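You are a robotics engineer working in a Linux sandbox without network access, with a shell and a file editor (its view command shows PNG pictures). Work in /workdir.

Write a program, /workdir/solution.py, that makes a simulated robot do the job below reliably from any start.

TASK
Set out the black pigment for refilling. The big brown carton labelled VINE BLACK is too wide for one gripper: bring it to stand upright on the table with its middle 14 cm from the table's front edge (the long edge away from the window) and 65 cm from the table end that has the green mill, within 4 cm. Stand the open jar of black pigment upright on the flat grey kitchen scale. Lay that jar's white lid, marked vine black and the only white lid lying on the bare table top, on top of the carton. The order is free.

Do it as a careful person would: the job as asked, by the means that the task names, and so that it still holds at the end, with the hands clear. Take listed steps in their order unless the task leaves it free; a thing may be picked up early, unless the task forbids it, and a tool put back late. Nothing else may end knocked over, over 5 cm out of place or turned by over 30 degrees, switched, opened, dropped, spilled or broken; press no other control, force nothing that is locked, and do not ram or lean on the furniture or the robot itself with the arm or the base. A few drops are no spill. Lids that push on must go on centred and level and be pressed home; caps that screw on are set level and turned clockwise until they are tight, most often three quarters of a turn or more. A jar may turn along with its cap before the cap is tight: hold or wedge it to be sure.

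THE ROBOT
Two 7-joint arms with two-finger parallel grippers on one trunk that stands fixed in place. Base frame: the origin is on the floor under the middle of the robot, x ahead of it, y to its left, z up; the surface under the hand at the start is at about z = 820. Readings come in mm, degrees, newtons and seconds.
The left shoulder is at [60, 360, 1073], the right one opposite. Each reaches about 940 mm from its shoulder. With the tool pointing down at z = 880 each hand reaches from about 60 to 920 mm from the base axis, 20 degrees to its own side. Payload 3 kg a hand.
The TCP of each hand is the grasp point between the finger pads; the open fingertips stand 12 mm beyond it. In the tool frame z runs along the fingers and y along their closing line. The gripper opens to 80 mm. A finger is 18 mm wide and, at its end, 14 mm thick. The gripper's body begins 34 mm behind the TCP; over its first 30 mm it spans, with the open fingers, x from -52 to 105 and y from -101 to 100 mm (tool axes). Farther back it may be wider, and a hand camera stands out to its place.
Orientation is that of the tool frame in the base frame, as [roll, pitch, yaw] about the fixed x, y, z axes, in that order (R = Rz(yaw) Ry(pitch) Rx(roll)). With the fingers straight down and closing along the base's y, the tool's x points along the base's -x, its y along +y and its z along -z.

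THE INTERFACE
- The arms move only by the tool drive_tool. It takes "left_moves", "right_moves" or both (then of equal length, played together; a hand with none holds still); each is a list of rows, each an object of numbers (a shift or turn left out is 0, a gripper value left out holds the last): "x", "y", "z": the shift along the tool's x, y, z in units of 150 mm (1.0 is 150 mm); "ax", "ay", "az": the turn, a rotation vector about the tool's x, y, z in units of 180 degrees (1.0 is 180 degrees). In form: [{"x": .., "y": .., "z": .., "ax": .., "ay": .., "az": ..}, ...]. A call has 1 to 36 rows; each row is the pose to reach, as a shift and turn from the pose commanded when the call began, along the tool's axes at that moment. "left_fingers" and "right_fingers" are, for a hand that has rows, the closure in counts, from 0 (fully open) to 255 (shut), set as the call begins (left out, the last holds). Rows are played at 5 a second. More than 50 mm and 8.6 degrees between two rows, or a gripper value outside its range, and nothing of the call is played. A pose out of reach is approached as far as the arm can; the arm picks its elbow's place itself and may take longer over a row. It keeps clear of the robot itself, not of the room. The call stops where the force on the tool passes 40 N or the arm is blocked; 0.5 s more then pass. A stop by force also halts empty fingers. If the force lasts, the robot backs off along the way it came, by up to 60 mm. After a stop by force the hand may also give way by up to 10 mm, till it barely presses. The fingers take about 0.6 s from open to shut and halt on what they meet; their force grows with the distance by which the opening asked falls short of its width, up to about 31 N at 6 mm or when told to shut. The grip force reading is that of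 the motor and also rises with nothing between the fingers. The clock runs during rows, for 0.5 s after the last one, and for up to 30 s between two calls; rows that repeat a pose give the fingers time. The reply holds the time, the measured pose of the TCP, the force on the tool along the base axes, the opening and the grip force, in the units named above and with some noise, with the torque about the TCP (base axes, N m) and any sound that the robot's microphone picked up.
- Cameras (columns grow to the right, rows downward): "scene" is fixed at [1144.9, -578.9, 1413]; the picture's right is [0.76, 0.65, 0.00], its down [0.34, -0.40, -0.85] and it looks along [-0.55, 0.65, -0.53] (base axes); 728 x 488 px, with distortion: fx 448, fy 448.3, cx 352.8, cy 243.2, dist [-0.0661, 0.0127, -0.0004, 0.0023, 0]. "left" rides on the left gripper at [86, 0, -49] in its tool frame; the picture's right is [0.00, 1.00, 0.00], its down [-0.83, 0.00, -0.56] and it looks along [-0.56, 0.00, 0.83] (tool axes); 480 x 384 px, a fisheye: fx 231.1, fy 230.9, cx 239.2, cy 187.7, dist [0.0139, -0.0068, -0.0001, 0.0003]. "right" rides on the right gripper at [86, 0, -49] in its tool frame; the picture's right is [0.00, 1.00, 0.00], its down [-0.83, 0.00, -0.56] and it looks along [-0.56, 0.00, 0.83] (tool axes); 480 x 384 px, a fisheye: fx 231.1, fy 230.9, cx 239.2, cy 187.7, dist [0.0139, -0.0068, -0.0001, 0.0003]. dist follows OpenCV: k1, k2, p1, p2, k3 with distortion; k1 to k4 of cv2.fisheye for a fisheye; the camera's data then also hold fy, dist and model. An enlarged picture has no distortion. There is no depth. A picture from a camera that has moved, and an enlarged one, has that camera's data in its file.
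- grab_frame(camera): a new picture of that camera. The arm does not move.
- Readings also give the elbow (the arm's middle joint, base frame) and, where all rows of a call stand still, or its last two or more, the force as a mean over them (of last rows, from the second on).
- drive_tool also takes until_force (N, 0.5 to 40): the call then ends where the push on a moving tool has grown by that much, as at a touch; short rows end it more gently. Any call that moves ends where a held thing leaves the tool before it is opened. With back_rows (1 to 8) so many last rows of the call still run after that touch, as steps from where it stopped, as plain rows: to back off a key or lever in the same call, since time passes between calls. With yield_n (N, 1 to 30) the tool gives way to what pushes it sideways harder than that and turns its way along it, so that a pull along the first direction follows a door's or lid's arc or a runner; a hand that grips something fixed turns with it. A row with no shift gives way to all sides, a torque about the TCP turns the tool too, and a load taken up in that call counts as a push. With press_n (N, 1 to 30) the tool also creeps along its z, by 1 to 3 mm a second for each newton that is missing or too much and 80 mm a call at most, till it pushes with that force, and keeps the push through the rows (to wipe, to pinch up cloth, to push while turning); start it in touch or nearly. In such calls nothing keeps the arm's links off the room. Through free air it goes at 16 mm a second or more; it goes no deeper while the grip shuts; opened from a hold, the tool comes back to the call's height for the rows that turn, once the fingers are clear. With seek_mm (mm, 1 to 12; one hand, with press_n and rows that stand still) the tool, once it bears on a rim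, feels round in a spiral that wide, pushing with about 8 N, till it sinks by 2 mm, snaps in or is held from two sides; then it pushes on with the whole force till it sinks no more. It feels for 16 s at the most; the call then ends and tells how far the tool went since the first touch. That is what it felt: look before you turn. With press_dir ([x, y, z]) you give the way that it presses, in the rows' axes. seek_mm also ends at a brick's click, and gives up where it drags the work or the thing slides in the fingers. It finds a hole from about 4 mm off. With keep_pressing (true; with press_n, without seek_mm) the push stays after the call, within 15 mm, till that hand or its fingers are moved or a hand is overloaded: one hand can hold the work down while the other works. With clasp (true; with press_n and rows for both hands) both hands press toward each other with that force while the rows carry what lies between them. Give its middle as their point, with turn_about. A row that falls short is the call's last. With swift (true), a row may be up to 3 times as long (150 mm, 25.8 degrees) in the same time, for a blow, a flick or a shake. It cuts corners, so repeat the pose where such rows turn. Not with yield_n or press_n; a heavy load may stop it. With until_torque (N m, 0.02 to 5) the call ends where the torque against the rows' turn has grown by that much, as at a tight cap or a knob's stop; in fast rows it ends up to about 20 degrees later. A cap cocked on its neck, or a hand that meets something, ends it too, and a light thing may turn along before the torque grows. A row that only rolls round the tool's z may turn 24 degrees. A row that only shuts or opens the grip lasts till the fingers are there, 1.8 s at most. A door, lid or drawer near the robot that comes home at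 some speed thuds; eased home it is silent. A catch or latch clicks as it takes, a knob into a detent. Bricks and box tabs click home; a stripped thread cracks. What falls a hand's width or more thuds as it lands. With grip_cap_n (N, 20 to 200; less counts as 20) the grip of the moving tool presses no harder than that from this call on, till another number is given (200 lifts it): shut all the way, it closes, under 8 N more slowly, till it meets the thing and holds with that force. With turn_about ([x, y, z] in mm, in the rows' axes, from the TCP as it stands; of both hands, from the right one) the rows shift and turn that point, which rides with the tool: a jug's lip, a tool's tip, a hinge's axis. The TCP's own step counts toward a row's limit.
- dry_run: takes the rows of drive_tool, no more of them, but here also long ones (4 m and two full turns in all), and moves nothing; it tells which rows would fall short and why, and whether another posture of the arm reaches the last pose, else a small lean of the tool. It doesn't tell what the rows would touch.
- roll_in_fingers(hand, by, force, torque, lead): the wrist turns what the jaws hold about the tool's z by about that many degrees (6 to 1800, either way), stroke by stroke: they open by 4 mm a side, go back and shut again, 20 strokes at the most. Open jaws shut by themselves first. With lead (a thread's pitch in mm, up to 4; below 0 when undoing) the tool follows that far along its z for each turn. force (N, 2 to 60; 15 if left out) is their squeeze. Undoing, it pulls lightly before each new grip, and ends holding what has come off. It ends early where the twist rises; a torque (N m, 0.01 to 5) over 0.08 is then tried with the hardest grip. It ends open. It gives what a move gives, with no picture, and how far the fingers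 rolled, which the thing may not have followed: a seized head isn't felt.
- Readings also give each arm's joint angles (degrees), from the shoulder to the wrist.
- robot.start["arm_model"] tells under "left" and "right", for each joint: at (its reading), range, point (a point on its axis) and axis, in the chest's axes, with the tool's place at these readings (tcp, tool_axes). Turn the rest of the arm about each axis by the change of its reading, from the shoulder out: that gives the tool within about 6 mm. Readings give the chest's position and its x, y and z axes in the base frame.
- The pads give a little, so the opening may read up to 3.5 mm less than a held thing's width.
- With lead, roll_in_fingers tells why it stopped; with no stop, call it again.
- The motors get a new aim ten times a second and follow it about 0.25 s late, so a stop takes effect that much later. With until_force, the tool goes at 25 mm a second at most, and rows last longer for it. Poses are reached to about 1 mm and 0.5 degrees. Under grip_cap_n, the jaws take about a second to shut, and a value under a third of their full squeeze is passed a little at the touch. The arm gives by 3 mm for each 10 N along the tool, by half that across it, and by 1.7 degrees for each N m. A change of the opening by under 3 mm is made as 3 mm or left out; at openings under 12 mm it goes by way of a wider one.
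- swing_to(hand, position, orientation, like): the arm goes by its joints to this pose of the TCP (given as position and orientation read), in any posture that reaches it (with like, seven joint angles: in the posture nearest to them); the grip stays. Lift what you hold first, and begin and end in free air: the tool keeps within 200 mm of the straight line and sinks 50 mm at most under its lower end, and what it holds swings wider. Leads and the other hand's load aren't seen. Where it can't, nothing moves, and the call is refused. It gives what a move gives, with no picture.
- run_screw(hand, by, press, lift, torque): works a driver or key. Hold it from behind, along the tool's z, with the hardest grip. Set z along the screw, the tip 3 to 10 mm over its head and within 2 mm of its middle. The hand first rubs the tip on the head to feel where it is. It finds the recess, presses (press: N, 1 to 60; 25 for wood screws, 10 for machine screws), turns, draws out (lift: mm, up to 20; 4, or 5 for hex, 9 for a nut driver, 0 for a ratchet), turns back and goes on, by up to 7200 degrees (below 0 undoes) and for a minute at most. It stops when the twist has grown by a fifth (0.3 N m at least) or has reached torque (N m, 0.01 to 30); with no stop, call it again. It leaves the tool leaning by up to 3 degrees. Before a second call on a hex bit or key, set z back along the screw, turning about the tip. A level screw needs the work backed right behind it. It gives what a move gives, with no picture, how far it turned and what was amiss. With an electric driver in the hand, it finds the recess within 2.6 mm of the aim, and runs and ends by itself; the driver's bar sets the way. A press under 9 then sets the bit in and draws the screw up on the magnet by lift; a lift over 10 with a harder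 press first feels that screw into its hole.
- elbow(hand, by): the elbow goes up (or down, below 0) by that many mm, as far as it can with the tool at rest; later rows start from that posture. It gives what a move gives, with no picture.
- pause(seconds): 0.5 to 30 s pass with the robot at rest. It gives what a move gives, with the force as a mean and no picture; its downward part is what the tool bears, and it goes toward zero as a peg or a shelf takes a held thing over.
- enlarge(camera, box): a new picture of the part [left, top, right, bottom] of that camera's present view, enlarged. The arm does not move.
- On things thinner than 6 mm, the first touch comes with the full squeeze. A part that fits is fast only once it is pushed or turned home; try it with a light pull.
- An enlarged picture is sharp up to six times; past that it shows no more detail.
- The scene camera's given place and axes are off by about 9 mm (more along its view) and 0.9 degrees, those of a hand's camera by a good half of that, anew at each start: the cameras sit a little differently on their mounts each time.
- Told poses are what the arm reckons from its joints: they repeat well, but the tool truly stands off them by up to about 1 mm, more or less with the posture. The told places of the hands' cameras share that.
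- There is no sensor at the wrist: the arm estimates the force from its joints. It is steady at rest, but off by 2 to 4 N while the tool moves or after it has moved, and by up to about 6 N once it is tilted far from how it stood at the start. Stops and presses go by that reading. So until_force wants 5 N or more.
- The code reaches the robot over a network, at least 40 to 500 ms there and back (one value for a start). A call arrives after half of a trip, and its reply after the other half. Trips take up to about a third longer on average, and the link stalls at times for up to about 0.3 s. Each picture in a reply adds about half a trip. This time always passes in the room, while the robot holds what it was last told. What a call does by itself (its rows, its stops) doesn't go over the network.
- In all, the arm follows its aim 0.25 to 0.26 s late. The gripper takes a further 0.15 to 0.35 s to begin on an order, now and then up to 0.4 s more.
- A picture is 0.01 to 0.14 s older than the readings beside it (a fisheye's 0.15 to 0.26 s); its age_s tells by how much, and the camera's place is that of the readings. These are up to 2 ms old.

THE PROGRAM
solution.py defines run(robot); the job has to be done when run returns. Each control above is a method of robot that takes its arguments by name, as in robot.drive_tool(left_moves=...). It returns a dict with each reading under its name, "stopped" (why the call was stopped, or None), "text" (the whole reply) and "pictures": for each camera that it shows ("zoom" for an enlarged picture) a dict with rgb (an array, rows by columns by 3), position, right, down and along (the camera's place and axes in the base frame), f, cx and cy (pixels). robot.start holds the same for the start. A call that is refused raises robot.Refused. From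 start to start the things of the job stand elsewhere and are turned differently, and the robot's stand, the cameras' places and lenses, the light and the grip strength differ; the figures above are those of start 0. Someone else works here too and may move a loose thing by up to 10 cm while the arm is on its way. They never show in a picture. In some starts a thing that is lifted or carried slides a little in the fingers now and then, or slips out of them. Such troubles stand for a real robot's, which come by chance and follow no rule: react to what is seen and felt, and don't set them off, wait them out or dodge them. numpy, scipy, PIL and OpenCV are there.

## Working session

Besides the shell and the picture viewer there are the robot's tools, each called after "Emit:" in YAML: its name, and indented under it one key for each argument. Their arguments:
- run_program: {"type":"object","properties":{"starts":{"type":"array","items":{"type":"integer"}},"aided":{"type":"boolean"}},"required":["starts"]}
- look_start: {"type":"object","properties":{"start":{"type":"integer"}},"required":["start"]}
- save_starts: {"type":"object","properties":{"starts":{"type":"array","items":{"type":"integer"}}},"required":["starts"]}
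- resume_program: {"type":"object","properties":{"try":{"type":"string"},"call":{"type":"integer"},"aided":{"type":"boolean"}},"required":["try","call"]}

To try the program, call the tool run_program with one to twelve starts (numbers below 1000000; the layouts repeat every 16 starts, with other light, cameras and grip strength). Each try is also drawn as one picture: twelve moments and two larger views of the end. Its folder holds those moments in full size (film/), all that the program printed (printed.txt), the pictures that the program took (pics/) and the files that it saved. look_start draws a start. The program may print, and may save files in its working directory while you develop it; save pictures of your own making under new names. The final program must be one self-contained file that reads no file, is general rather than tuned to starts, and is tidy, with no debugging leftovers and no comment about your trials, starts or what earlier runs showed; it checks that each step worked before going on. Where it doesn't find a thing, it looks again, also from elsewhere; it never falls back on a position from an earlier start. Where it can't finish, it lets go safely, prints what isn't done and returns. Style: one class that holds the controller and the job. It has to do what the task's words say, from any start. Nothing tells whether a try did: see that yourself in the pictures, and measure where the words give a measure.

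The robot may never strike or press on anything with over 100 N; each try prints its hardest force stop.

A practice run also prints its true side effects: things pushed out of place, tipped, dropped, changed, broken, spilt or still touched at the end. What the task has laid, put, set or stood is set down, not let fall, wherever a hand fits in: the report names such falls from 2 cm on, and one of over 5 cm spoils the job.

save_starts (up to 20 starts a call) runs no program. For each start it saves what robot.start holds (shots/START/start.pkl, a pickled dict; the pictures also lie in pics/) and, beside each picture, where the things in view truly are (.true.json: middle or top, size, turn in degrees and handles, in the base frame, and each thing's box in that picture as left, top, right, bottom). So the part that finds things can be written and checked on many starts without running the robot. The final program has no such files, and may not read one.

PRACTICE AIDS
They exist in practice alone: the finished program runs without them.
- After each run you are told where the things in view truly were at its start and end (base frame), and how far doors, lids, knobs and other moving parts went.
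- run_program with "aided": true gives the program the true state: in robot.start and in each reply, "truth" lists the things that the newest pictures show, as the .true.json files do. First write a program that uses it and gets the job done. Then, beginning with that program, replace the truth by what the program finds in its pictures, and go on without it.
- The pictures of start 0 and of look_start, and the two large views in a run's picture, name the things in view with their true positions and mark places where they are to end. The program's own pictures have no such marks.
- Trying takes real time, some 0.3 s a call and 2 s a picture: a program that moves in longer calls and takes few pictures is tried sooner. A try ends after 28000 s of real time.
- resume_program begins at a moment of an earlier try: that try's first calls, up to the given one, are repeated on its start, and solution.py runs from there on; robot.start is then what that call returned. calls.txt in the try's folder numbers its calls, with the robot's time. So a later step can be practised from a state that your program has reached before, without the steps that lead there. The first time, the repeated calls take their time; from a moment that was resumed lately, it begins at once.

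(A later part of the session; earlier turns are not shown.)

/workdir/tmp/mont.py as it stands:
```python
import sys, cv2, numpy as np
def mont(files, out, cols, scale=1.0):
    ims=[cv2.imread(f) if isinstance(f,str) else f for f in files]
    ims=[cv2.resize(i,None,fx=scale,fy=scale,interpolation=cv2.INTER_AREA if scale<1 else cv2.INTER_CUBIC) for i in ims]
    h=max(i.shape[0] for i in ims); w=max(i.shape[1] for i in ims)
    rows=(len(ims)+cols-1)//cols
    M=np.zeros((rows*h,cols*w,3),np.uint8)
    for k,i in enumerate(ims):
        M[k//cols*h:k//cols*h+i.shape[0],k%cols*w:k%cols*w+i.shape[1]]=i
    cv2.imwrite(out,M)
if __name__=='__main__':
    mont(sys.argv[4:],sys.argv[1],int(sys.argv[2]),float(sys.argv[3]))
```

View /workdir/tmp/h0.png

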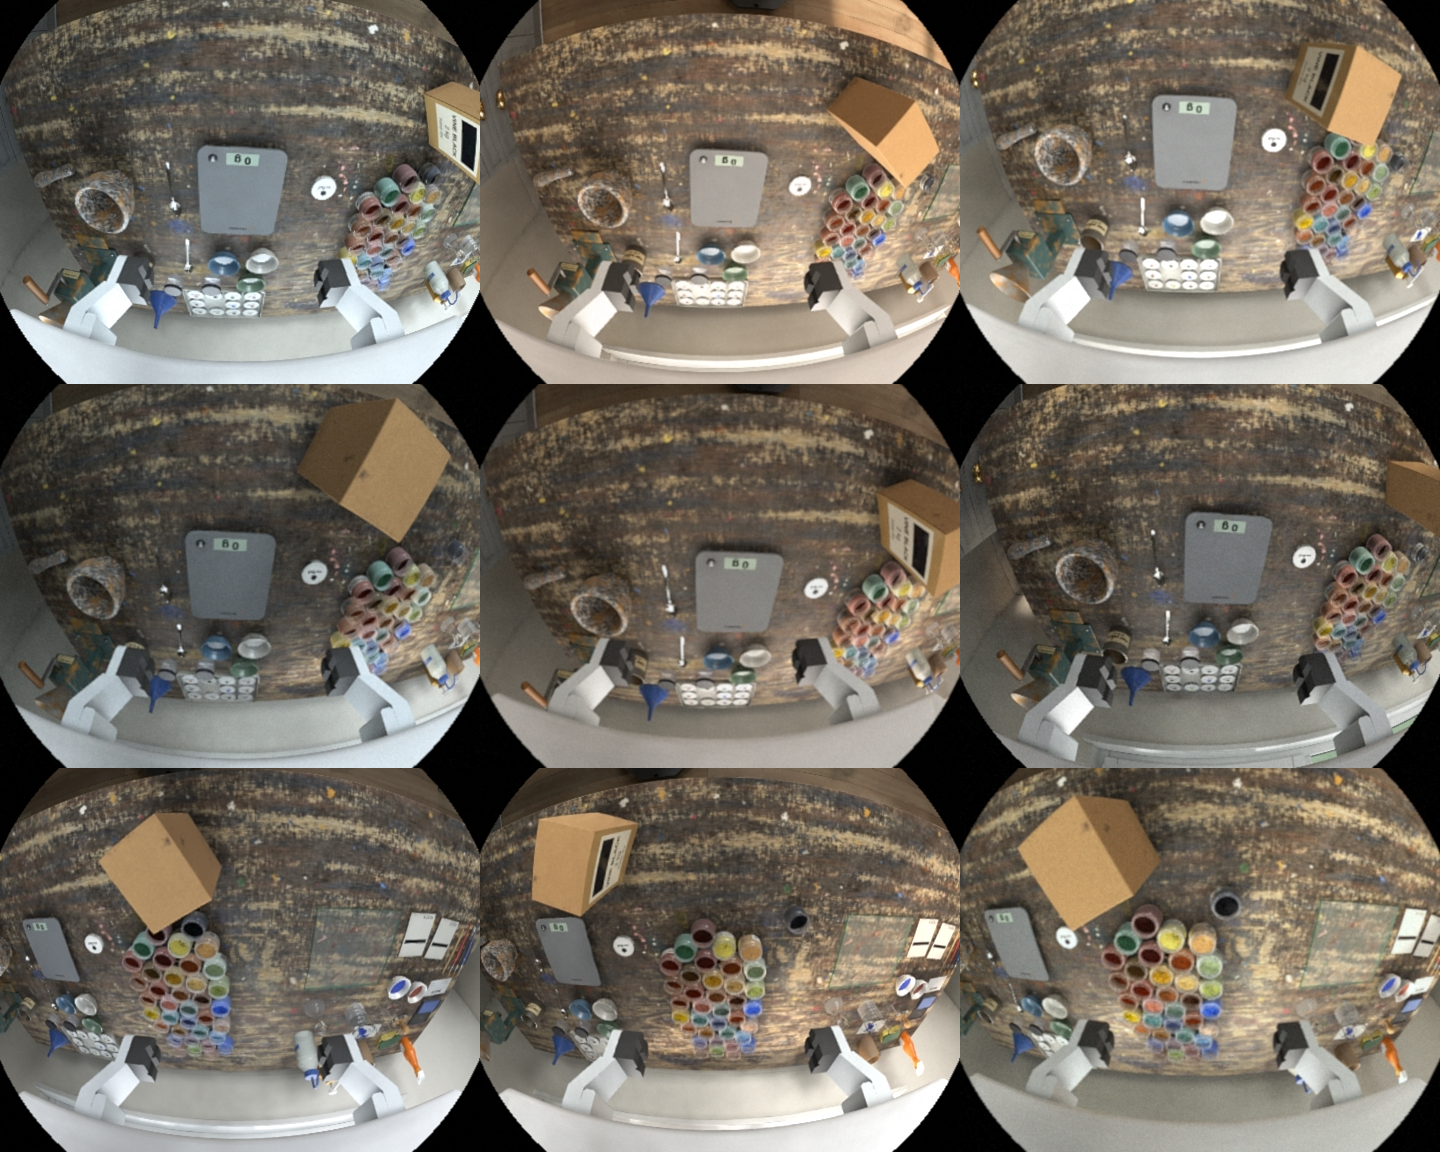

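Emit:
look_start:
  start: 1

```text
t: 0.0
left_position: [571.1, 342.2, 1233.9]
left_orientation: [180.0, 0.0, -180.0]
left_force: [0.0, 0.0, 0.0]
left_wrist_torque: [0.0, 0.0, 0.0]
left_width: 80.0
left_finger_force: 0.0
left_joint angles: [5.4, -8.9, -3.1, 104.7, -0.5, 84.1, 2.4]
left_elbow: [92.9, 360.9, 1398.0]
right_position: [574.4, -224.1, 1169.2]
right_orientation: [-180.0, 0.1, -180.0]
right_force: [0.0, 0.0, 0.0]
right_wrist_torque: [0.0, 0.0, 0.0]
right_width: 80.0
right_finger_force: 0.1
right_joint angles: [9.7, -5.6, 4.9, 110.5, 0.5, 75.0, 14.4]
right_elbow: [108.9, -344.9, 1396.0]
chest position: [0.2, -0.0, 1073.0]
chest axes: [[1.0, 0.0, 0.0], [0.0, 1.0, 0.0], [0.0, 0.0, 1.0]]
pictures: runs/002_start1/pics/000_scene.png, runs/002_start1/pics/000_right.png, runs/002_start1/pics/000_left.png
```

View /workdir/runs/002_start1/pics/000_scene.png

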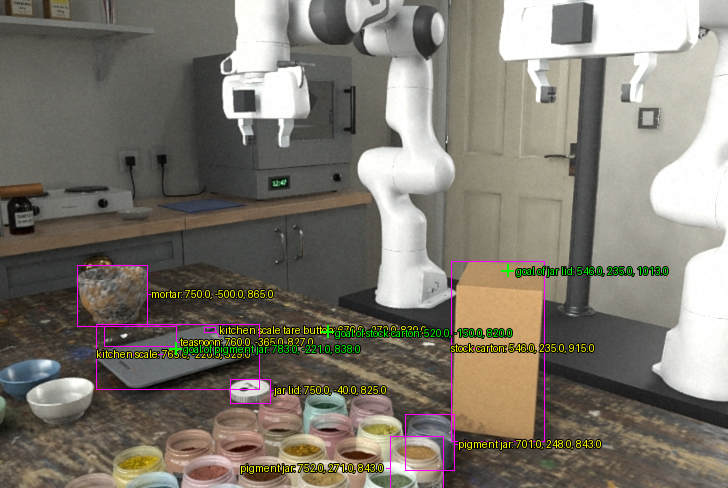

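```bash
cd /workdir; mkdir -p dev; cat > dev/base.py <<'E'
import numpy as np, pickle, time
from scipy.spatial.transform import Rotation as Rot

DOWN = np.diag([-1.0, 1.0, -1.0])
def rz(a): return Rot.from_euler('z', a, degrees=True).as_matrix()
def ry(a): return Rot.from_euler('y', a, degrees=True).as_matrix()
def tool(yaw, lean=0): return rz(yaw) @ ry(-lean) @ DOWN   # lean>0: fingers point away from the camera side

class B:
    def __init__(s, robot):
        s.r = robot; s.s = robot.start; s.pics = []
    def pose(s, h):
        return np.array(s.s[h+'_position']), Rot.from_euler('xyz', s.s[h+'_orientation'], degrees=True).as_matrix()
    def rows(s, goals, step=45, turn=8):
        n = 1; d = {}
        for h,(p,R) in goals.items():
            p0,R0 = s.pose(h)
            if R is None: R = R0
            d[h] = (R0.T@(np.array(p)-p0), Rot.from_matrix(R0.T@R).as_rotvec(degrees=True))
            n = max(n, int(np.ceil(np.linalg.norm(d[h][0])/step)), int(np.ceil(np.linalg.norm(d[h][1])/turn)))
        out = {}
        for h,(t,r) in d.items():
            out[h+'_moves'] = [dict(zip(('x','y','z','ax','ay','az'), map(float, np.r_[t*k/n/150, r*k/n/180]))) for k in range(1,n+1)]
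        return out
    def go(s, goals, step=45, turn=8, hold=0, **kw):
        rows = s.rows(goals, step, turn)
        for k in rows: rows[k] += [rows[k][-1]]*hold
        t=time.time()
        s.s = s.r.drive_tool(**rows, **kw)
        print('go', {h:np.round(g[0]).tolist() for h,g in goals.items()}, kw, 'stopped', s.s['stopped'], 'pics', list(s.s.get('pictures',{})), 'real %.1f'%(time.time()-t), 't', s.s['t'])
        for h in goals: print('    ', h, *[s.s[h+'_'+k] for k in ('position','orientation','force','width','finger_force','joint angles')])
        return s.s
    def grab(s, c):
        t=time.time()
        r = s.r.grab_frame(camera=c)
        r = dict(r); r['cam']=c
        s.pics.append(r)
        print('grab', c, 'real %.1f'%(time.time()-t))
        return r
    def save(s):
        pickle.dump([s.r.start]+s.pics, open('views.pkl','wb'))
E
cat dev/base.py > solution.py; cat >> solution.py <<'E'

def run(robot):
    b = B(robot)
    T = {}
    for t in robot.start['truth']: T.setdefault(t['name'], t)
    c = T['stock carton']; print(c)
    b.go({'left':([640,330,1150],tool(0,-25)), 'right':([480,-620,1120],tool(-30,-25))})
    print(b.s['text'])
    r=b.grab('left'); print(r['text'], list(r)); b.grab('right')
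    b.go({'left':([720,330,1100],tool(-90,-15)), 'right':([480,-350,1120],tool(60,-20))})
    b.grab('left'); b.grab('right')
    b.go({'left':([700,330,1100],tool(-170,0)), 'right':([650,-150,1120],tool(170,-10))})
    b.grab('left'); b.grab('right')
    r=robot.enlarge(camera='left', box=[160,100,320,228]); r=dict(r); r['cam']='zoom'; b.pics.append(r); print(r['text'], {k:v for k,v in r['pictures']['zoom'].items() if k!='rgb'}, r['pictures']['zoom']['rgb'].shape)
    yaw = c['yaw']; best=None
    for k,half in ((0,65),(90,50),(180,65),(270,50)):
        a=(yaw+k-90+180)%360-180
        if best is None or abs(a)<abs(best[0]): best=(a,half)
    a,half=best; print(best)
    u = rz(a)@np.array([0,1.,0]); m=np.array(c['centre'][:2]+[945.])
    RL,RR=tool(a-90,50),tool(a+90,50)
    up=np.array([0,0,1.])
    g={'left':(m+u*(half+60)+130*up,RL),'right':(m-u*(half+60)+130*up,RR)}
    print(robot.dry_run(**b.rows(g)))
    b.go(g)
    b.go({'left':(m+u*(half+35),RL),'right':(m-u*(half+35),RR)},step=25)
    b.grab('left'); b.grab('right'); b.grab('scene')
    b.go({'left':(m+u*(half+18),RL),'right':(m-u*(half+18),RR)},step=6,left_fingers=100,right_fingers=100)
    def rel(d): return {h:(b.pose(h)[0]+d,None) for h in ('left','right')}
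    b.go(rel(np.zeros(3)),hold=10,clasp=True,press_n=25); print(b.s['text'])
    b.grab('left'); b.grab('scene')
    b.go(rel(up*25),step=5,hold=2,clasp=True,press_n=25); print(b.s['text'])
    r=b.grab('scene'); print(r['truth'][0])
    f=T['table front']['top']; goal=np.array([f[0]+15,f[1]-350,945.])
    b.go(rel(goal-m),step=15,hold=2,clasp=True,press_n=25); print(b.s['text'])
    r=b.grab('scene'); print(r['truth'][0])
    b.go(rel(-up*27),step=4,hold=2,clasp=True,press_n=25); print(b.s['text'])
    r=b.grab('scene'); print(r['truth'][0])
    b.go({'left':(b.pose('left')[0]+u*40,None),'right':(b.pose('right')[0]-u*40,None)},step=8)
    b.go(rel(up*150))
    b.save()
E
```

```text
(no output)
```

Emit:
run_program:
  starts: [1]
  aided: true

```text
start 1: the program ran to its end; ended at 46 s after 28 calls; force stops 1, the hardest at 40 N; side effects: none; picture: runs/003_start1/film.png
truly, at the start (base frame, mm): stock carton middle [546.0, 235.0, 915.0], turned 29.0 degrees; table front top [505.0, 200.0, 820.0], turned -90.0 degrees; pigment jar middle [701.0, 248.0, 843.0], turned -35.0 degrees; kitchen scale pan top [783.0, -221.0, 838.0], turned -93.0 degrees; jar lid middle [750.0, -40.0, 825.0], turned -90.0 degrees; kitchen scale tare button middle [676.0, -270.0, 839.0], slid to -0.0 (shut 0.0, open 2.0); kitchen scale middle [765.0, -220.0, 829.0], turned -93.0 degrees; teaspoon middle [760.0, -365.0, 827.0], turned 2.0 degrees; pigment jar middle [752.0, 271.0, 843.0], turned -170.0 degrees; mortar middle [750.0, -500.0, 865.0], turned -90.0 degrees
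truly, at the end (base frame, mm): stock carton middle [518.0, -139.0, 915.0], turned 29.0 degrees; table front top [505.0, 200.0, 820.0], turned -90.0 degrees; pigment jar middle [701.0, 248.0, 843.0], turned -35.0 degrees; kitchen scale pan top [783.0, -221.0, 838.0], turned -93.0 degrees; jar lid middle [750.0, -40.0, 825.0], turned -90.0 degrees; kitchen scale tare button middle [676.0, -270.0, 839.0], slid to -0.0 (shut 0.0, open 2.0); kitchen scale middle [765.0, -220.0, 829.0], turned -93.0 degrees; teaspoon middle [760.0, -365.0, 827.0], turned 2.0 degrees; mortar middle [750.0, -500.0, 865.0], turned -90.0 degrees; pigment jar middle [710.0, 163.0, 843.0], turned 85.0 degrees; pigment jar middle [748.0, 121.0, 843.0], turned 170.0 degrees; pigment jar middle [788.0, 82.0, 843.0], turned -50.0 degrees
truly, parts that move: kitchen scale tare button slides from 0 (shut) to 2 (open) mm: -0 at the start, -0 to -0 on the way, -0 at the end
': 5, 'foot_top_z': [820.0, 1018.0]}
go {'left': [490.0, -92.0, 944.0], 'right': [551.0, -208.0, 936.0]} {'clasp': True, 'press_n': 25} stopped stopped in row 4 (left hand): the force on the tool passed its limit at 40 N (the readings are from after the stop); the commanded pose is now the measured one pics [] real 2.0 t 40.7
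     left [489.6, -90.2, 970.1] [-180.0, 49.9, 118.7] [-1.0, 2.5, -3.0] 49.2 0.2 [21.5, 16.9, 30.3, 118.3, 126.6, 3.2, -139.9]
     right [550.6, -206.2, 959.9] [-179.4, 49.9, -60.7] [0.0, -0.8, 1.0] 49.0 0.0 [-4.2, 15.6, 7.5, 119.3, 43.4, 76.3, -138.4]
t: 40.7
left_position: [489.6, -90.2, 970.1]
left_orientation: [-180.0, 49.9, 118.7]
left_force: [-1.0, 2.5, -3.0]
left_wrist_torque: [0.03, -0.03, -0.15]
left_width: 49.2
left_finger_force: 0.2
left_joint angles: [21.5, 16.9, 30.3, 118.3, 126.6, 3.2, -139.9]
left_elbow: [194.2, 263.0, 1355.0]
right_position: [550.6, -206.2, 959.9]
right_orientation: [-179.4, 49.9, -60.7]
right_force: [0.0, -0.8, 1.0]
right_wrist_torque: [-0.3, -0.14, -0.05]
right_width: 49.0
right_finger_force: 0.0
right_joint angles: [-4.2, 15.6, 7.5, 119.3, 43.4, 76.3, -138.4]
right_elbow: [224.1, -360.9, 1355.0]
left joints allow a turn about the tool's z of: [80.0, -300.0]
right joints allow a turn about the tool's z of: [260.0, -70.0]
chest position: [0.4, 0.1, 1073.0]
chest axes: [[1.0, 0.0, -0.0001], [0.0, 1.0, -0.0001], [0.0001, 0.0001, 1.0]]
stops so far: 1, the hardest at 40 N
stopped in row 4 (left hand): the force on the tool passed its limit at 40 N (the readings are from after the stop); the commanded pose is now the measured one
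grab scene real 2.0
{'name': 'stock carton', 'centre': [521.0, -144.0, 918.0], 'size': [130.0, 100.0, 190.0], 'yaw': 29.0, 'tilt': 3, 'foot_top_z': [820.0, 1016.0]}
go {'left': [470.0, -55.0, 970.0], 'right': [570.0, -241.0, 960.0]} {} stopped None pics [] real 2.5 t 44.2
     left [470.0, -57.2, 968.6] [179.9, 50.0, 118.7] [0.8, -2.3, -1.9] 49.0 0.0 [20.2, 10.7, 29.5, 126.4, 128.5, 7.3, -140.5]
     right [570.4, -241.8, 961.0] [-179.3, 49.9, -60.7] [-1.5, 0.1, 1.9] 49.0 0.1 [-6.5, 18.4, 5.8, 114.8, 41.1, 79.5, -139.4]
go {'left': [470.0, -57.0, 1119.0], 'right': [570.0, -242.0, 1111.0]} {} stopped None pics [] real 1.3 t 45.9
     left [471.3, -56.6, 1118.8] [-179.9, 49.7, 118.9] [1.2, -0.8, -1.2] 49.0 0.1 [14.7, -9.3, 34.0, 133.7, 72.9, 13.8, -76.7]
     right [570.4, -241.8, 1110.9] [-179.4, 49.7, -60.9] [-1.2, -1.3, 0.4] 49.0 0.0 [-8.0, 7.9, 5.8, 107.3, 40.5, 94.1, -128.8]
```

```bash
cd /workdir; ls runs/003_start1 runs/003_start1/*/; grep -v -E "^(left_|right_|chest|t:|left joints|right joints)" runs/003_start1/printed.txt | cut -c1-420 | head -60
```

```text
runs/003_start1:
calls.txt
film
film.png
pics
printed.txt
solution.py
views.pkl

runs/003_start1/film/:
00_0s.png
01_7s.png
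02_13s.png
03_18s.png
04_23s.png
05_28s.png
06_29s.png
07_32s.png
08_38s.png
09_39s.png
10_41s.png
11_46s.png

runs/003_start1/pics/:
000_left.json
000_left.png
000_right.json
000_right.png
000_scene.json
000_scene.png
002_left.json
002_left.png
003_right.json
003_right.png
006_left.json
006_left.png
007_right.json
007_right.png
009_left.json
009_left.png
011_right.json
011_right.png
012_zoom.json
012_zoom.png
017_left.json
017_left.png
018_right.json
018_right.png
019_scene.json
019_scene.png
022_left.json
022_left.png
024_scene.json
024_scene.png
026_scene.json
026_scene.png
029_scene.json
029_scene.png
031_scene.json
031_scene.png
{'name': 'stock carton', 'centre': [546.0, 235.0, 915.0], 'size': [130.0, 100.0, 190.0], 'yaw': 29.0, 'tilt': 0, 'foot_top_z': [820.0, 1010.0]}
go {'left': [640, 330, 1150], 'right': [480, -620, 1120]} {} stopped None pics [] real 2.5 t 2.9
     left [640.3, 329.9, 1149.9] [180.0, -25.1, 180.0] [-0.5, 0.2, -1.2] 80.0 0.1 [4.8, 22.8, -3.0, 73.1, 2.0, 109.2, 2.0]
     right [480.1, -620.9, 1120.2] [180.0, -25.3, 150.0] [-0.5, 0.3, 0.2] 80.0 0.1 [-13.0, 5.7, -19.5, 101.8, 0.8, 98.0, -2.8]
grab left real 2.1
taken ['stopped', 'text', 'taken', 'truth', 'pictures', 'cam']
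grab right real 2.1
go {'left': [720, 330, 1100], 'right': [480, -350, 1120]} {} stopped None pics [] real 3.2 t 7.4
     left [720.0, 330.1, 1099.7] [179.9, -15.4, 89.8] [0.4, 0.8, 1.4] 80.0 0.1 [1.1, 20.3, 6.8, 87.3, -18.2, 75.2, -77.5]
     right [479.8, -349.0, 1119.0] [-179.7, -19.9, -120.0] [-1.7, -1.3, -1.1] 80.0 0.0 [8.7, -17.0, -0.1, 128.7, -15.9, 81.2, -47.2]
grab left real 3.1
grab right real 1.7
go {'left': [700, 330, 1100], 'right': [650, -150, 1120]} {} stopped None pics [] real 3.0 t 12.3
     left [699.8, 330.4, 1100.4] [179.6, 0.0, 10.2] [0.4, 0.4, 0.0] 80.0 0.0 [-12.1, 15.8, 16.7, 94.0, -4.3, 70.8, -164.4]
     right [650.6, -150.5, 1119.8] [180.0, -10.0, -10.1] [-0.6, -1.1, -1.0] 80.0 0.1 [18.3, 7.3, 2.6, 104.4, -6.4, 59.9, -146.2]
grab left real 2.0
grab right real 2.3
2.74 times; it has an f, cx and cy of its own {'position': array([ 784.7,  344.8, 1148.9]), 'right': array([ 0.1778, -0.9841,  0.0056]), 'down': array([-0.8147, -0.1439,  0.5617]), 'along': array([-0.5519, -0.1043, -0.8273]), 'f': 633.4, 'cx': 237.2, 'cy': 313.4, 'age_s': 0.227} (480, 480, 3)
(29.0, 50)
{'stopped': None, 'text': 'every row is in reach', 'every row is in reach': '', 'truth': [{'name': 'stock carton', 'centre': [546.0, 235.0, 915.0], 'size': [130.0, 100.0, 190.0], 'yaw': 29.0, 'tilt': 0, 'foot_top_z': [820.0, 1010.0]}, {'name': 'table front', 'top': [505.0, 200.0, 820.0], 'size': [1840.0, 230.0], 'yaw': -90.0}, {'name': 'pigment jar', 'centre': [701.0, 248.0, 843.0], 'size': [55.0, 55.0, 47.0], 'yaw':
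go {'left': [493.0, 331.0, 1075.0], 'right': [599.0, 139.0, 1075.0]} {} stopped None pics [] real 2.8 t 18.4
     left [492.7, 330.9, 1075.1] [-179.6, 50.2, 119.2] [1.1, -1.9, -2.4] 80.0 0.0 [-19.6, -25.2, 8.4, 151.2, 65.8, 58.1, -112.4]
     right [599.3, 138.6, 1073.9] [179.6, 49.7, -61.2] [-1.4, -1.9, 1.5] 80.0 0.1 [22.1, 33.9, 13.7, 79.0, 45.1, 70.7, -102.5]
go {'left': [505.0, 309.0, 945.0], 'right': [587.0, 161.0, 945.0]} {} stopped None pics [] real 3.6 t 21.3
     left [505.7, 309.3, 945.3] [179.5, 50.0, 118.7] [2.1, -2.3, -1.8] 80.0 0.0 [-14.8, -6.3, 10.8, 152.0, 83.4, 45.2, -133.9]
     right [586.9, 162.1, 946.0] [179.9, 50.1, -60.9] [-1.7, -0.9, 1.7] 80.0 0.1 [23.5, 42.9, 15.7, 82.8, 47.0, 59.7, -110.7]
grab left real 1.8
grab right real 1.7
grab scene real 1.8
go {'left': [513.0, 294.0, 945.0], 'right': [579.0, 176.0, 945.0]} {'left_fingers': 100, 'right_fingers': 100} stopped None pics [] real 1.3 t 24.6
     left [512.9, 295.0, 945.2] [-179.3, 49.6, 119.6] [0.8, -2.2, -2.1] 49.0 0.0 [-13.6, -5.2, 12.0, 150.7, 84.1, 43.9, -132.1]
     right [579.2, 175.0, 945.4] [179.9, 50.2, -61.5] [-0.5, -0.9, 0.9] 49.0 0.0 [24.5, 43.0, 16.2, 83.0, 47.4, 58.1, -109.9]
go {'left': [513.0, 295.0, 945.0], 'right': [579.0, 175.0, 945.0]} {'clasp': True, 'press_n': 25} stopped None pics [] real 2.9 t 27.6
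     left [517.2, 291.5, 945.8] [-179.8, 49.5, 119.1] [-13.5, 21.9, -1.7] 49.4 1.0 [-13.2, -4.7, 12.4, 150.0, 84.3, 43.3, -132.0]
     right [579.7, 177.7, 945.4] [-179.9, 49.6, -61.1] [6.9, -23.6, 2.0] 49.6 2.0 [24.8, 43.4, 16.2, 82.3, 46.6, 58.1, -109.3]
grab left real 1.9
grab scene real 2.7
go {'left': [517.0, 292.0, 971.0], 'right': [580.0, 178.0, 970.0]} {'clasp': True, 'press_n': 25} stopped None pics [] real 3.1 t 31.4
     left [518.3, 290.3, 967.2] [-179.5, 49.2, 119.4] [-10.6, 21.2, -11.2] 48.8 0.1 [-13.1, -8.0, 12.3, 150.2, 81.1, 44.2, -127.3]
     right [581.1, 176.8, 963.7] [-179.8, 49.1, -61.0] [11.1, -24.3, -12.0] 49.2 0.6 [24.7, 41.7, 16.2, 82.2, 45.8, 59.1, -107.8]
grab scene real 2.1
{'name': 'stock carton', 'centre': [547.0, 233.0, 933.0], 'size': [130.0, 100.0, 190.0], 'yaw': 29.0, 'tilt': 5, 'foot_top_z': [831.0, 1034.0]}
go {'left': [492.0, -95.0, 967.0], 'right': [555.0, -208.0, 964.0]} {'clasp': True, 'press_n': 25} stopped None pics [] real 7.3 t 38.5
     left [490.4, -92.5, 971.3] [179.9, 49.4, 118.8] [-9.7, 17.8, -2.9] 49.2 0.4 [20.5, 17.5, 31.8, 117.6, 125.2, 1.9, -138.7]
     right [550.6, -207.5, 963.5] [-179.3, 49.6, -60.8] [9.8, -15.6, -2.7] 48.8 0.1 [-4.2, 15.2, 7.4, 119.3, 43.2, 76.3, -138.2]
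grab scene real 3.1
{'name': 'stock carton', 'centre': [522.0, -145.0, 919.0], 'size': [130.0, 100.0, 190.0], 'yaw': 29.0, 'tilt': 5, 'foot_top_z': [820.0, 1018.0]}
go {'left': [490.0, -92.0, 944.0], 'right': [551.0, -208.0, 936.0]} {'clasp': True, 'press_n': 25} stopped stopped in row 4 (left hand): the force on the tool passed its limit at 40 N (the readings are from after the stop); the commanded pose is now the measured one pics [] real 2.0 t 40.7
     left [489.6, -90.2, 970.1] [-180.0, 49.9, 118.7] [-1.0, 2.5, -3.0] 49.2 0.2 [21.5, 16.9, 30.3, 118.3, 126.6, 3.2, -139.9]
     right [550.6, -206.2, 959.9] [-179.4, 49.9, -60.7] [0.0, -0.8, 1.0] 49.0 0.0 [-4.2, 15.6, 7.5, 119.3, 43.4, 76.3, -138.4]
stops so far: 1, the hardest at 40 N
stopped in row 4 (left hand): the force on the tool passed its limit at 40 N (the readings are from after the stop); the commanded pose is now the measured one
grab scene real 2.0
{'name': 'stock carton', 'centre': [521.0, -144.0, 918.0], 'size': [130.0, 100.0, 190.0], 'yaw': 29.0, 'tilt': 3, 'foot_top_z': [820.0, 1016.0]}
go {'left': [470.0, -55.0, 970.0], 'right': [570.0, -241.0, 960.0]} {} stopped None pics [] real 2.5 t 44.2
     left [470.0, -57.2, 968.6] [179.9, 50.0, 118.7] [0.8, -2.3, -1.9] 49.0 0.0 [20.2, 10.7, 29.5, 126.4, 128.5, 7.3, -140.5]
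     right [570.4, -241.8, 961.0] [-179.3, 49.9, -60.7] [-1.5, 0.1, 1.9] 49.0 0.1 [-6.5, 18.4, 5.8, 114.8, 41.1, 79.5, -139.4]
go {'left': [470.0, -57.0, 1119.0], 'right': [570.0, -242.0, 1111.0]} {} stopped None pics [] real 1.3 t 45.9
     left [471.3, -56.6, 1118.8] [-179.9, 49.7, 118.9] [1.2, -0.8, -1.2] 49.0 0.1 [14.7, -9.3, 34.0, 133.7, 72.9, 13.8, -76.7]
     right [570.4, -241.8, 1110.9] [-179.4, 49.7, -60.9] [-1.2, -1.3, 0.4] 49.0 0.0 [-8.0, 7.9, 5.8, 107.3, 40.5, 94.1, -128.8]
```

View /workdir/runs/003_start1/film.png

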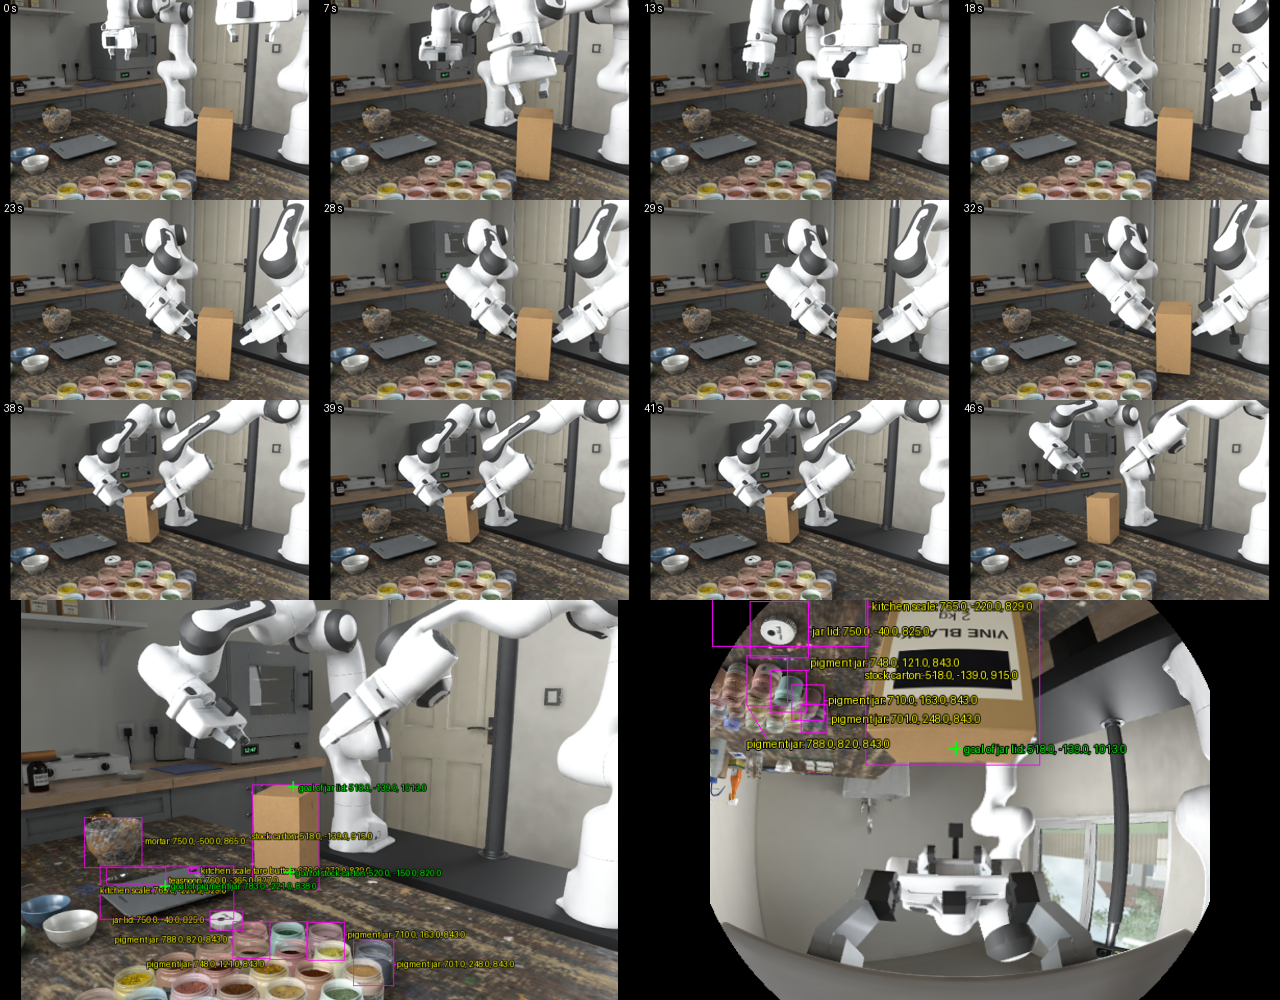

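```bash
cd /workdir; P=runs/003_start1/pics; python3 tmp/mont.py tmp/m.png 3 1 $P/002_left.png $P/006_left.png $P/009_left.png $P/003_right.png $P/007_right.png $P/011_right.png $P/012_zoom.png $P/018_right.png $P/022_left.png
```

```text
(no output)
```

View /workdir/tmp/m.png

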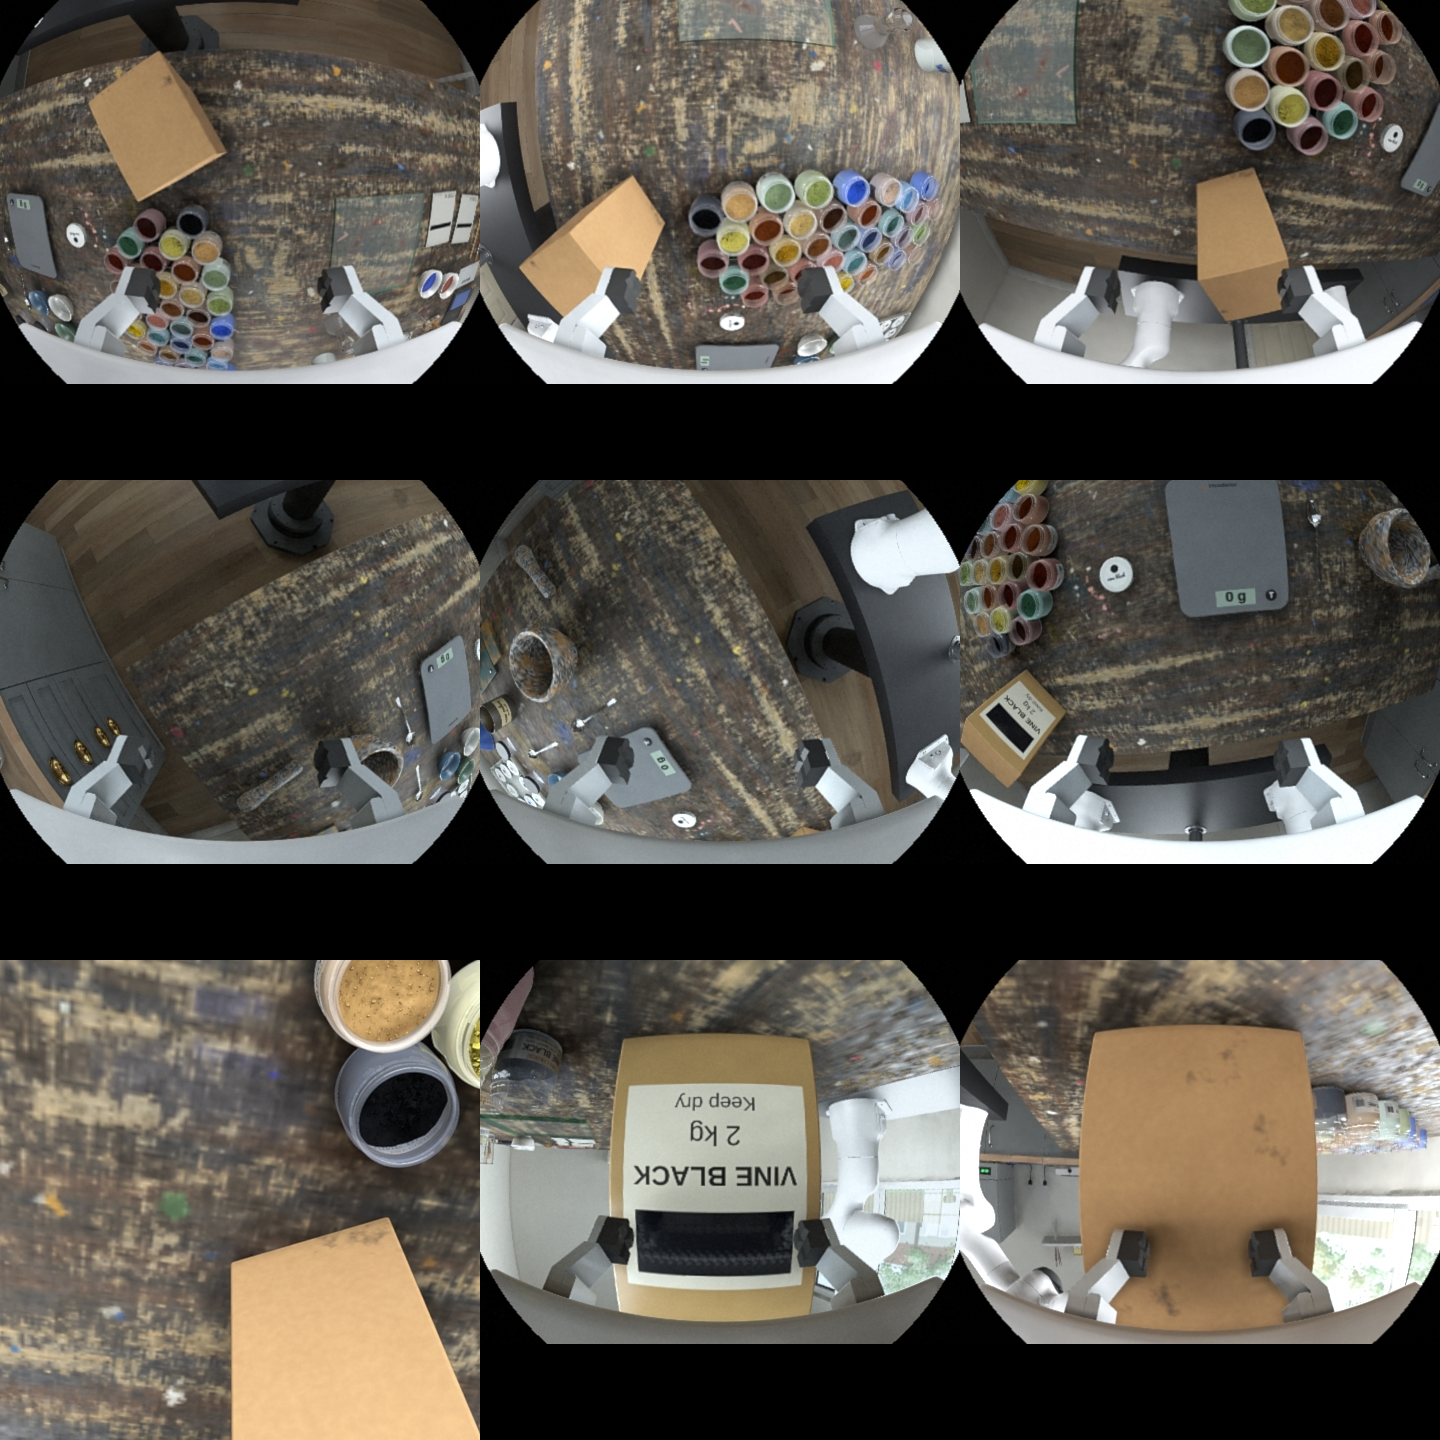

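```bash
cd /workdir; cat dev/base.py | sed -e "s/^        print('go'.*//" -e "s/^        for h in goals: print.*//" > solution.py; cat >> solution.py <<'E'

def run(robot):
    b = B(robot)
    def car():
        return [t for t in b.s['truth'] if t['name']=='stock carton'][0]
    def rep(tag):
        c=car(); s=b.s
        print(tag, s['t'], c['centre'], c['yaw'], 'tilt', c['tilt'], c['foot_top_z'][0], 'L', s['left_position'], s['left_force'], 'R', s['right_position'], s['right_force'], s['stopped'] or '')
    up=np.array([0,0,1.])
    def rel(d): return {h:(b.pose(h)[0]+d,None) for h in ('left','right')}
    first=True
    for lean,z,fing,N in ((50,945,100,30),(70,965,100,30),(35,965,100,30),(50,985,60,30),(60,930,255,30)):
        c=car(); yaw = c['yaw']; best=None
        for k,half in ((0,50),(90,65),(180,50),(270,65)):
            a=(yaw+k+180)%360-180
            if best is None or abs(a)<abs(best[0]): best=(a,half)
        a,half=best; print('=====',lean,z,fing,N,best)
        u = rz(a)@np.array([0,1.,0]); m=np.array(c['centre'][:2]+[z])
        RL,RR=tool(a-90,lean),tool(a+90,lean)
        if first:
            b.go({'left':(m+u*(half+80)+170*up,RL),'right':(m-u*(half+80)+170*up,RR)}); first=False
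        b.go({'left':(m+u*(half+35),RL),'right':(m-u*(half+35),RR)},step=25,turn=4,left_fingers=fing,right_fingers=fing)
        b.go({'left':(m+u*(half+19),RL),'right':(m-u*(half+19),RR)},step=6); rep('near')
        print(b.s['left_joint angles'], b.s['right_joint angles'])
        b.go(rel(np.zeros(3)),hold=6,clasp=True,press_n=N); rep('clasp')
        b.go(rel(up*25),step=5,hold=2,clasp=True,press_n=N); rep('lift')
        b.go(rel(np.zeros(3)),hold=10,clasp=True,press_n=N); rep('hold')
        b.go(rel(np.array([0,-150,0])),step=15,hold=2,clasp=True,press_n=N); rep('go')
        b.go(rel(np.array([0,150,0])),step=15,hold=2,clasp=True,press_n=N); rep('back')
        b.go(rel(-up*(car()['foot_top_z'][0]-820+2)),step=3,hold=2,clasp=True,press_n=N); rep('down')
        b.go({'left':(b.pose('left')[0]+u*30,None),'right':(b.pose('right')[0]-u*30,None)},step=5); rep('free')
E
```

```text
(no output)
```

Emit:
run_program:
  starts: [3]
  aided: true

```text
start 3: the program ran to its end; ended at 108 s after 46 calls; force stops 15, the hardest at 60 N; side effects: carton vine black tipped; carton vine black is still touched; picture: runs/004_start3/film.png
truly, at the start (base frame, mm): stock carton middle [580.0, 195.0, 915.0], turned 170.0 degrees; table front top [555.0, 250.0, 820.0], turned -90.0 degrees; pigment jar middle [741.0, 458.0, 843.0], turned -163.0 degrees; kitchen scale pan top [833.0, -171.0, 838.0], turned -93.0 degrees; jar lid middle [800.0, 10.0, 825.0], turned -90.0 degrees; pigment jar middle [802.0, 321.0, 843.0], turned -170.0 degrees; pigment jar middle [760.0, 213.0, 843.0], turned 85.0 degrees; pigment jar middle [794.0, 260.0, 843.0], turned -70.0 degrees
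truly, at the end (base frame, mm): stock carton middle [491.0, -23.0, 870.0], turned 171.0 degrees; table front top [555.0, 250.0, 820.0], turned -90.0 degrees; pigment jar middle [741.0, 458.0, 843.0], turned -163.0 degrees; kitchen scale pan top [833.0, -171.0, 838.0], turned -93.0 degrees; jar lid middle [800.0, 10.0, 825.0], turned -90.0 degrees; pigment jar middle [760.0, 213.0, 843.0], turned 85.0 degrees; pigment jar middle [798.0, 171.0, 843.0], turned 170.0 degrees; pigment jar middle [838.0, 132.0, 843.0], turned -50.0 degrees; pigment jar middle [794.0, 260.0, 843.0], turned -70.0 degrees; pigment jar middle [830.0, 217.0, 843.0], turned -110.0 degrees; kitchen scale tare button middle [726.0, -221.0, 839.0], slid to -0.0 (shut 0.0, open 2.0); pigment jar middle [871.0, 178.0, 843.0], turned -70.0 degrees; pigment jar middle [802.0, 321.0, 843.0], turned -170.0 degrees; kitchen scale middle [815.0, -170.0, 829.0], turned -93.0 degrees; pigment jar middle [847.0, 278.0, 843.0], turned -80.0 degrees; pigment jar middle [902.0, 131.0, 843.0], turned 10.0 degrees
truly, parts that move: kitchen scale tare button slides from 0 (shut) to 2 (open) mm: -0 at the start, -0 to -0 on the way, -0 at the end
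readings are from after the stop); the commanded pose is now the measured one
hold 77.6 [496.0, 105.0, 915.0] 150.0 tilt 0 820.0 L [531.1, 163.0, 1013.6] [-0.1, -2.0, -3.5] R [518.2, 135.0, 1024.7] [-0.5, 0.3, -0.8] stopped in row 3 (right hand): the force on the tool passed its limit at 40 N (the readings are from after the stop); the commanded pose is now the measured one
go 80.8 [499.0, -38.0, 915.0] 155.0 tilt 0 820.0 L [533.4, 12.7, 1016.9] [11.2, 21.9, -10.6] R [523.5, -9.3, 1024.6] [-14.4, -19.8, 13.3] 
back 83.6 [538.0, 50.0, 919.0] 156.0 tilt 51 820.0 L [533.2, 127.6, 1013.9] [0.5, 0.9, -2.1] R [524.0, 107.6, 1024.1] [1.9, 4.7, 2.0] stopped in row 10 (left hand): the force on the tool passed its limit at 40 N (the readings are from after the stop) (hand on the other arm); the commanded pose is now the measured one
down 85.0 [538.0, 52.0, 918.0] 156.0 tilt 52 820.0 L [534.6, 130.4, 1012.9] [12.3, 19.8, -17.8] R [525.9, 110.3, 1022.8] [-14.2, -19.1, 14.5] 
free 87.2 [525.0, 33.0, 916.0] 162.0 tilt 55 820.0 L [547.8, 140.4, 1016.1] [0.2, -4.3, -3.0] R [509.0, 97.2, 1018.3] [4.6, 8.1, 0.9] 
===== 60 930 255 30 (-18.0, 50)
near 90.9 [491.0, -23.0, 870.0] 171.0 tilt 90 820.0 L [548.8, 115.0, 949.3] [0.8, -3.9, -3.8] R [501.1, 0.7, 969.7] [0.0, 0.4, -0.9] stopped in row 5 (right hand): the force on the tool passed its limit at 48 N (the readings are from after the stop); the commanded pose is now the measured one
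[7.1, 17.2, 4.1, 122.0, 61.1, 70.0, -136.3] [18.3, 5.7, 19.7, 134.6, 110.4, 25.8, -133.4]
clasp 93.1 [491.0, -23.0, 870.0] 171.0 tilt 90 820.0 L [534.5, 81.3, 955.4] [-1.1, -4.3, -3.6] R [514.0, 32.3, 967.1] [-4.0, -5.5, 9.5] 
lift 95.3 [491.0, -23.0, 870.0] 171.0 tilt 90 820.0 L [533.3, 71.5, 983.5] [16.2, 22.0, -12.2] R [522.4, 45.5, 987.3] [-15.9, -26.6, 6.1] 
hold 98.3 [491.0, -23.0, 870.0] 171.0 tilt 90 820.0 L [535.3, 77.4, 982.7] [15.5, 22.6, -11.2] R [524.3, 51.4, 986.5] [-16.6, -25.6, 6.9] 
go 101.5 [491.0, -23.0, 870.0] 171.0 tilt 90 820.0 L [537.6, -81.4, 980.9] [9.7, 21.3, -10.1] R [526.6, -107.4, 984.8] [-11.6, -23.3, 4.5] 
back 104.7 [491.0, -23.0, 870.0] 171.0 tilt 90 820.0 L [539.8, 72.7, 979.8] [13.3, 22.3, -13.6] R [529.0, 46.6, 983.6] [-14.2, -26.0, 7.1] 
down 106.1 [491.0, -23.0, 870.0] 171.0 tilt 90 820.0 L [540.5, 73.5, 964.4] [14.7, 23.7, -5.6] R [529.5, 47.6, 968.5] [-14.0, -23.2, 15.3] 
free 108.3 [491.0, -23.0, 870.0] 171.0 tilt 90 820.0 L [540.5, 86.2, 963.5] [0.1, -5.6, -3.0] R [522.1, 33.4, 969.0] [3.4, 10.2, 12.1]
```

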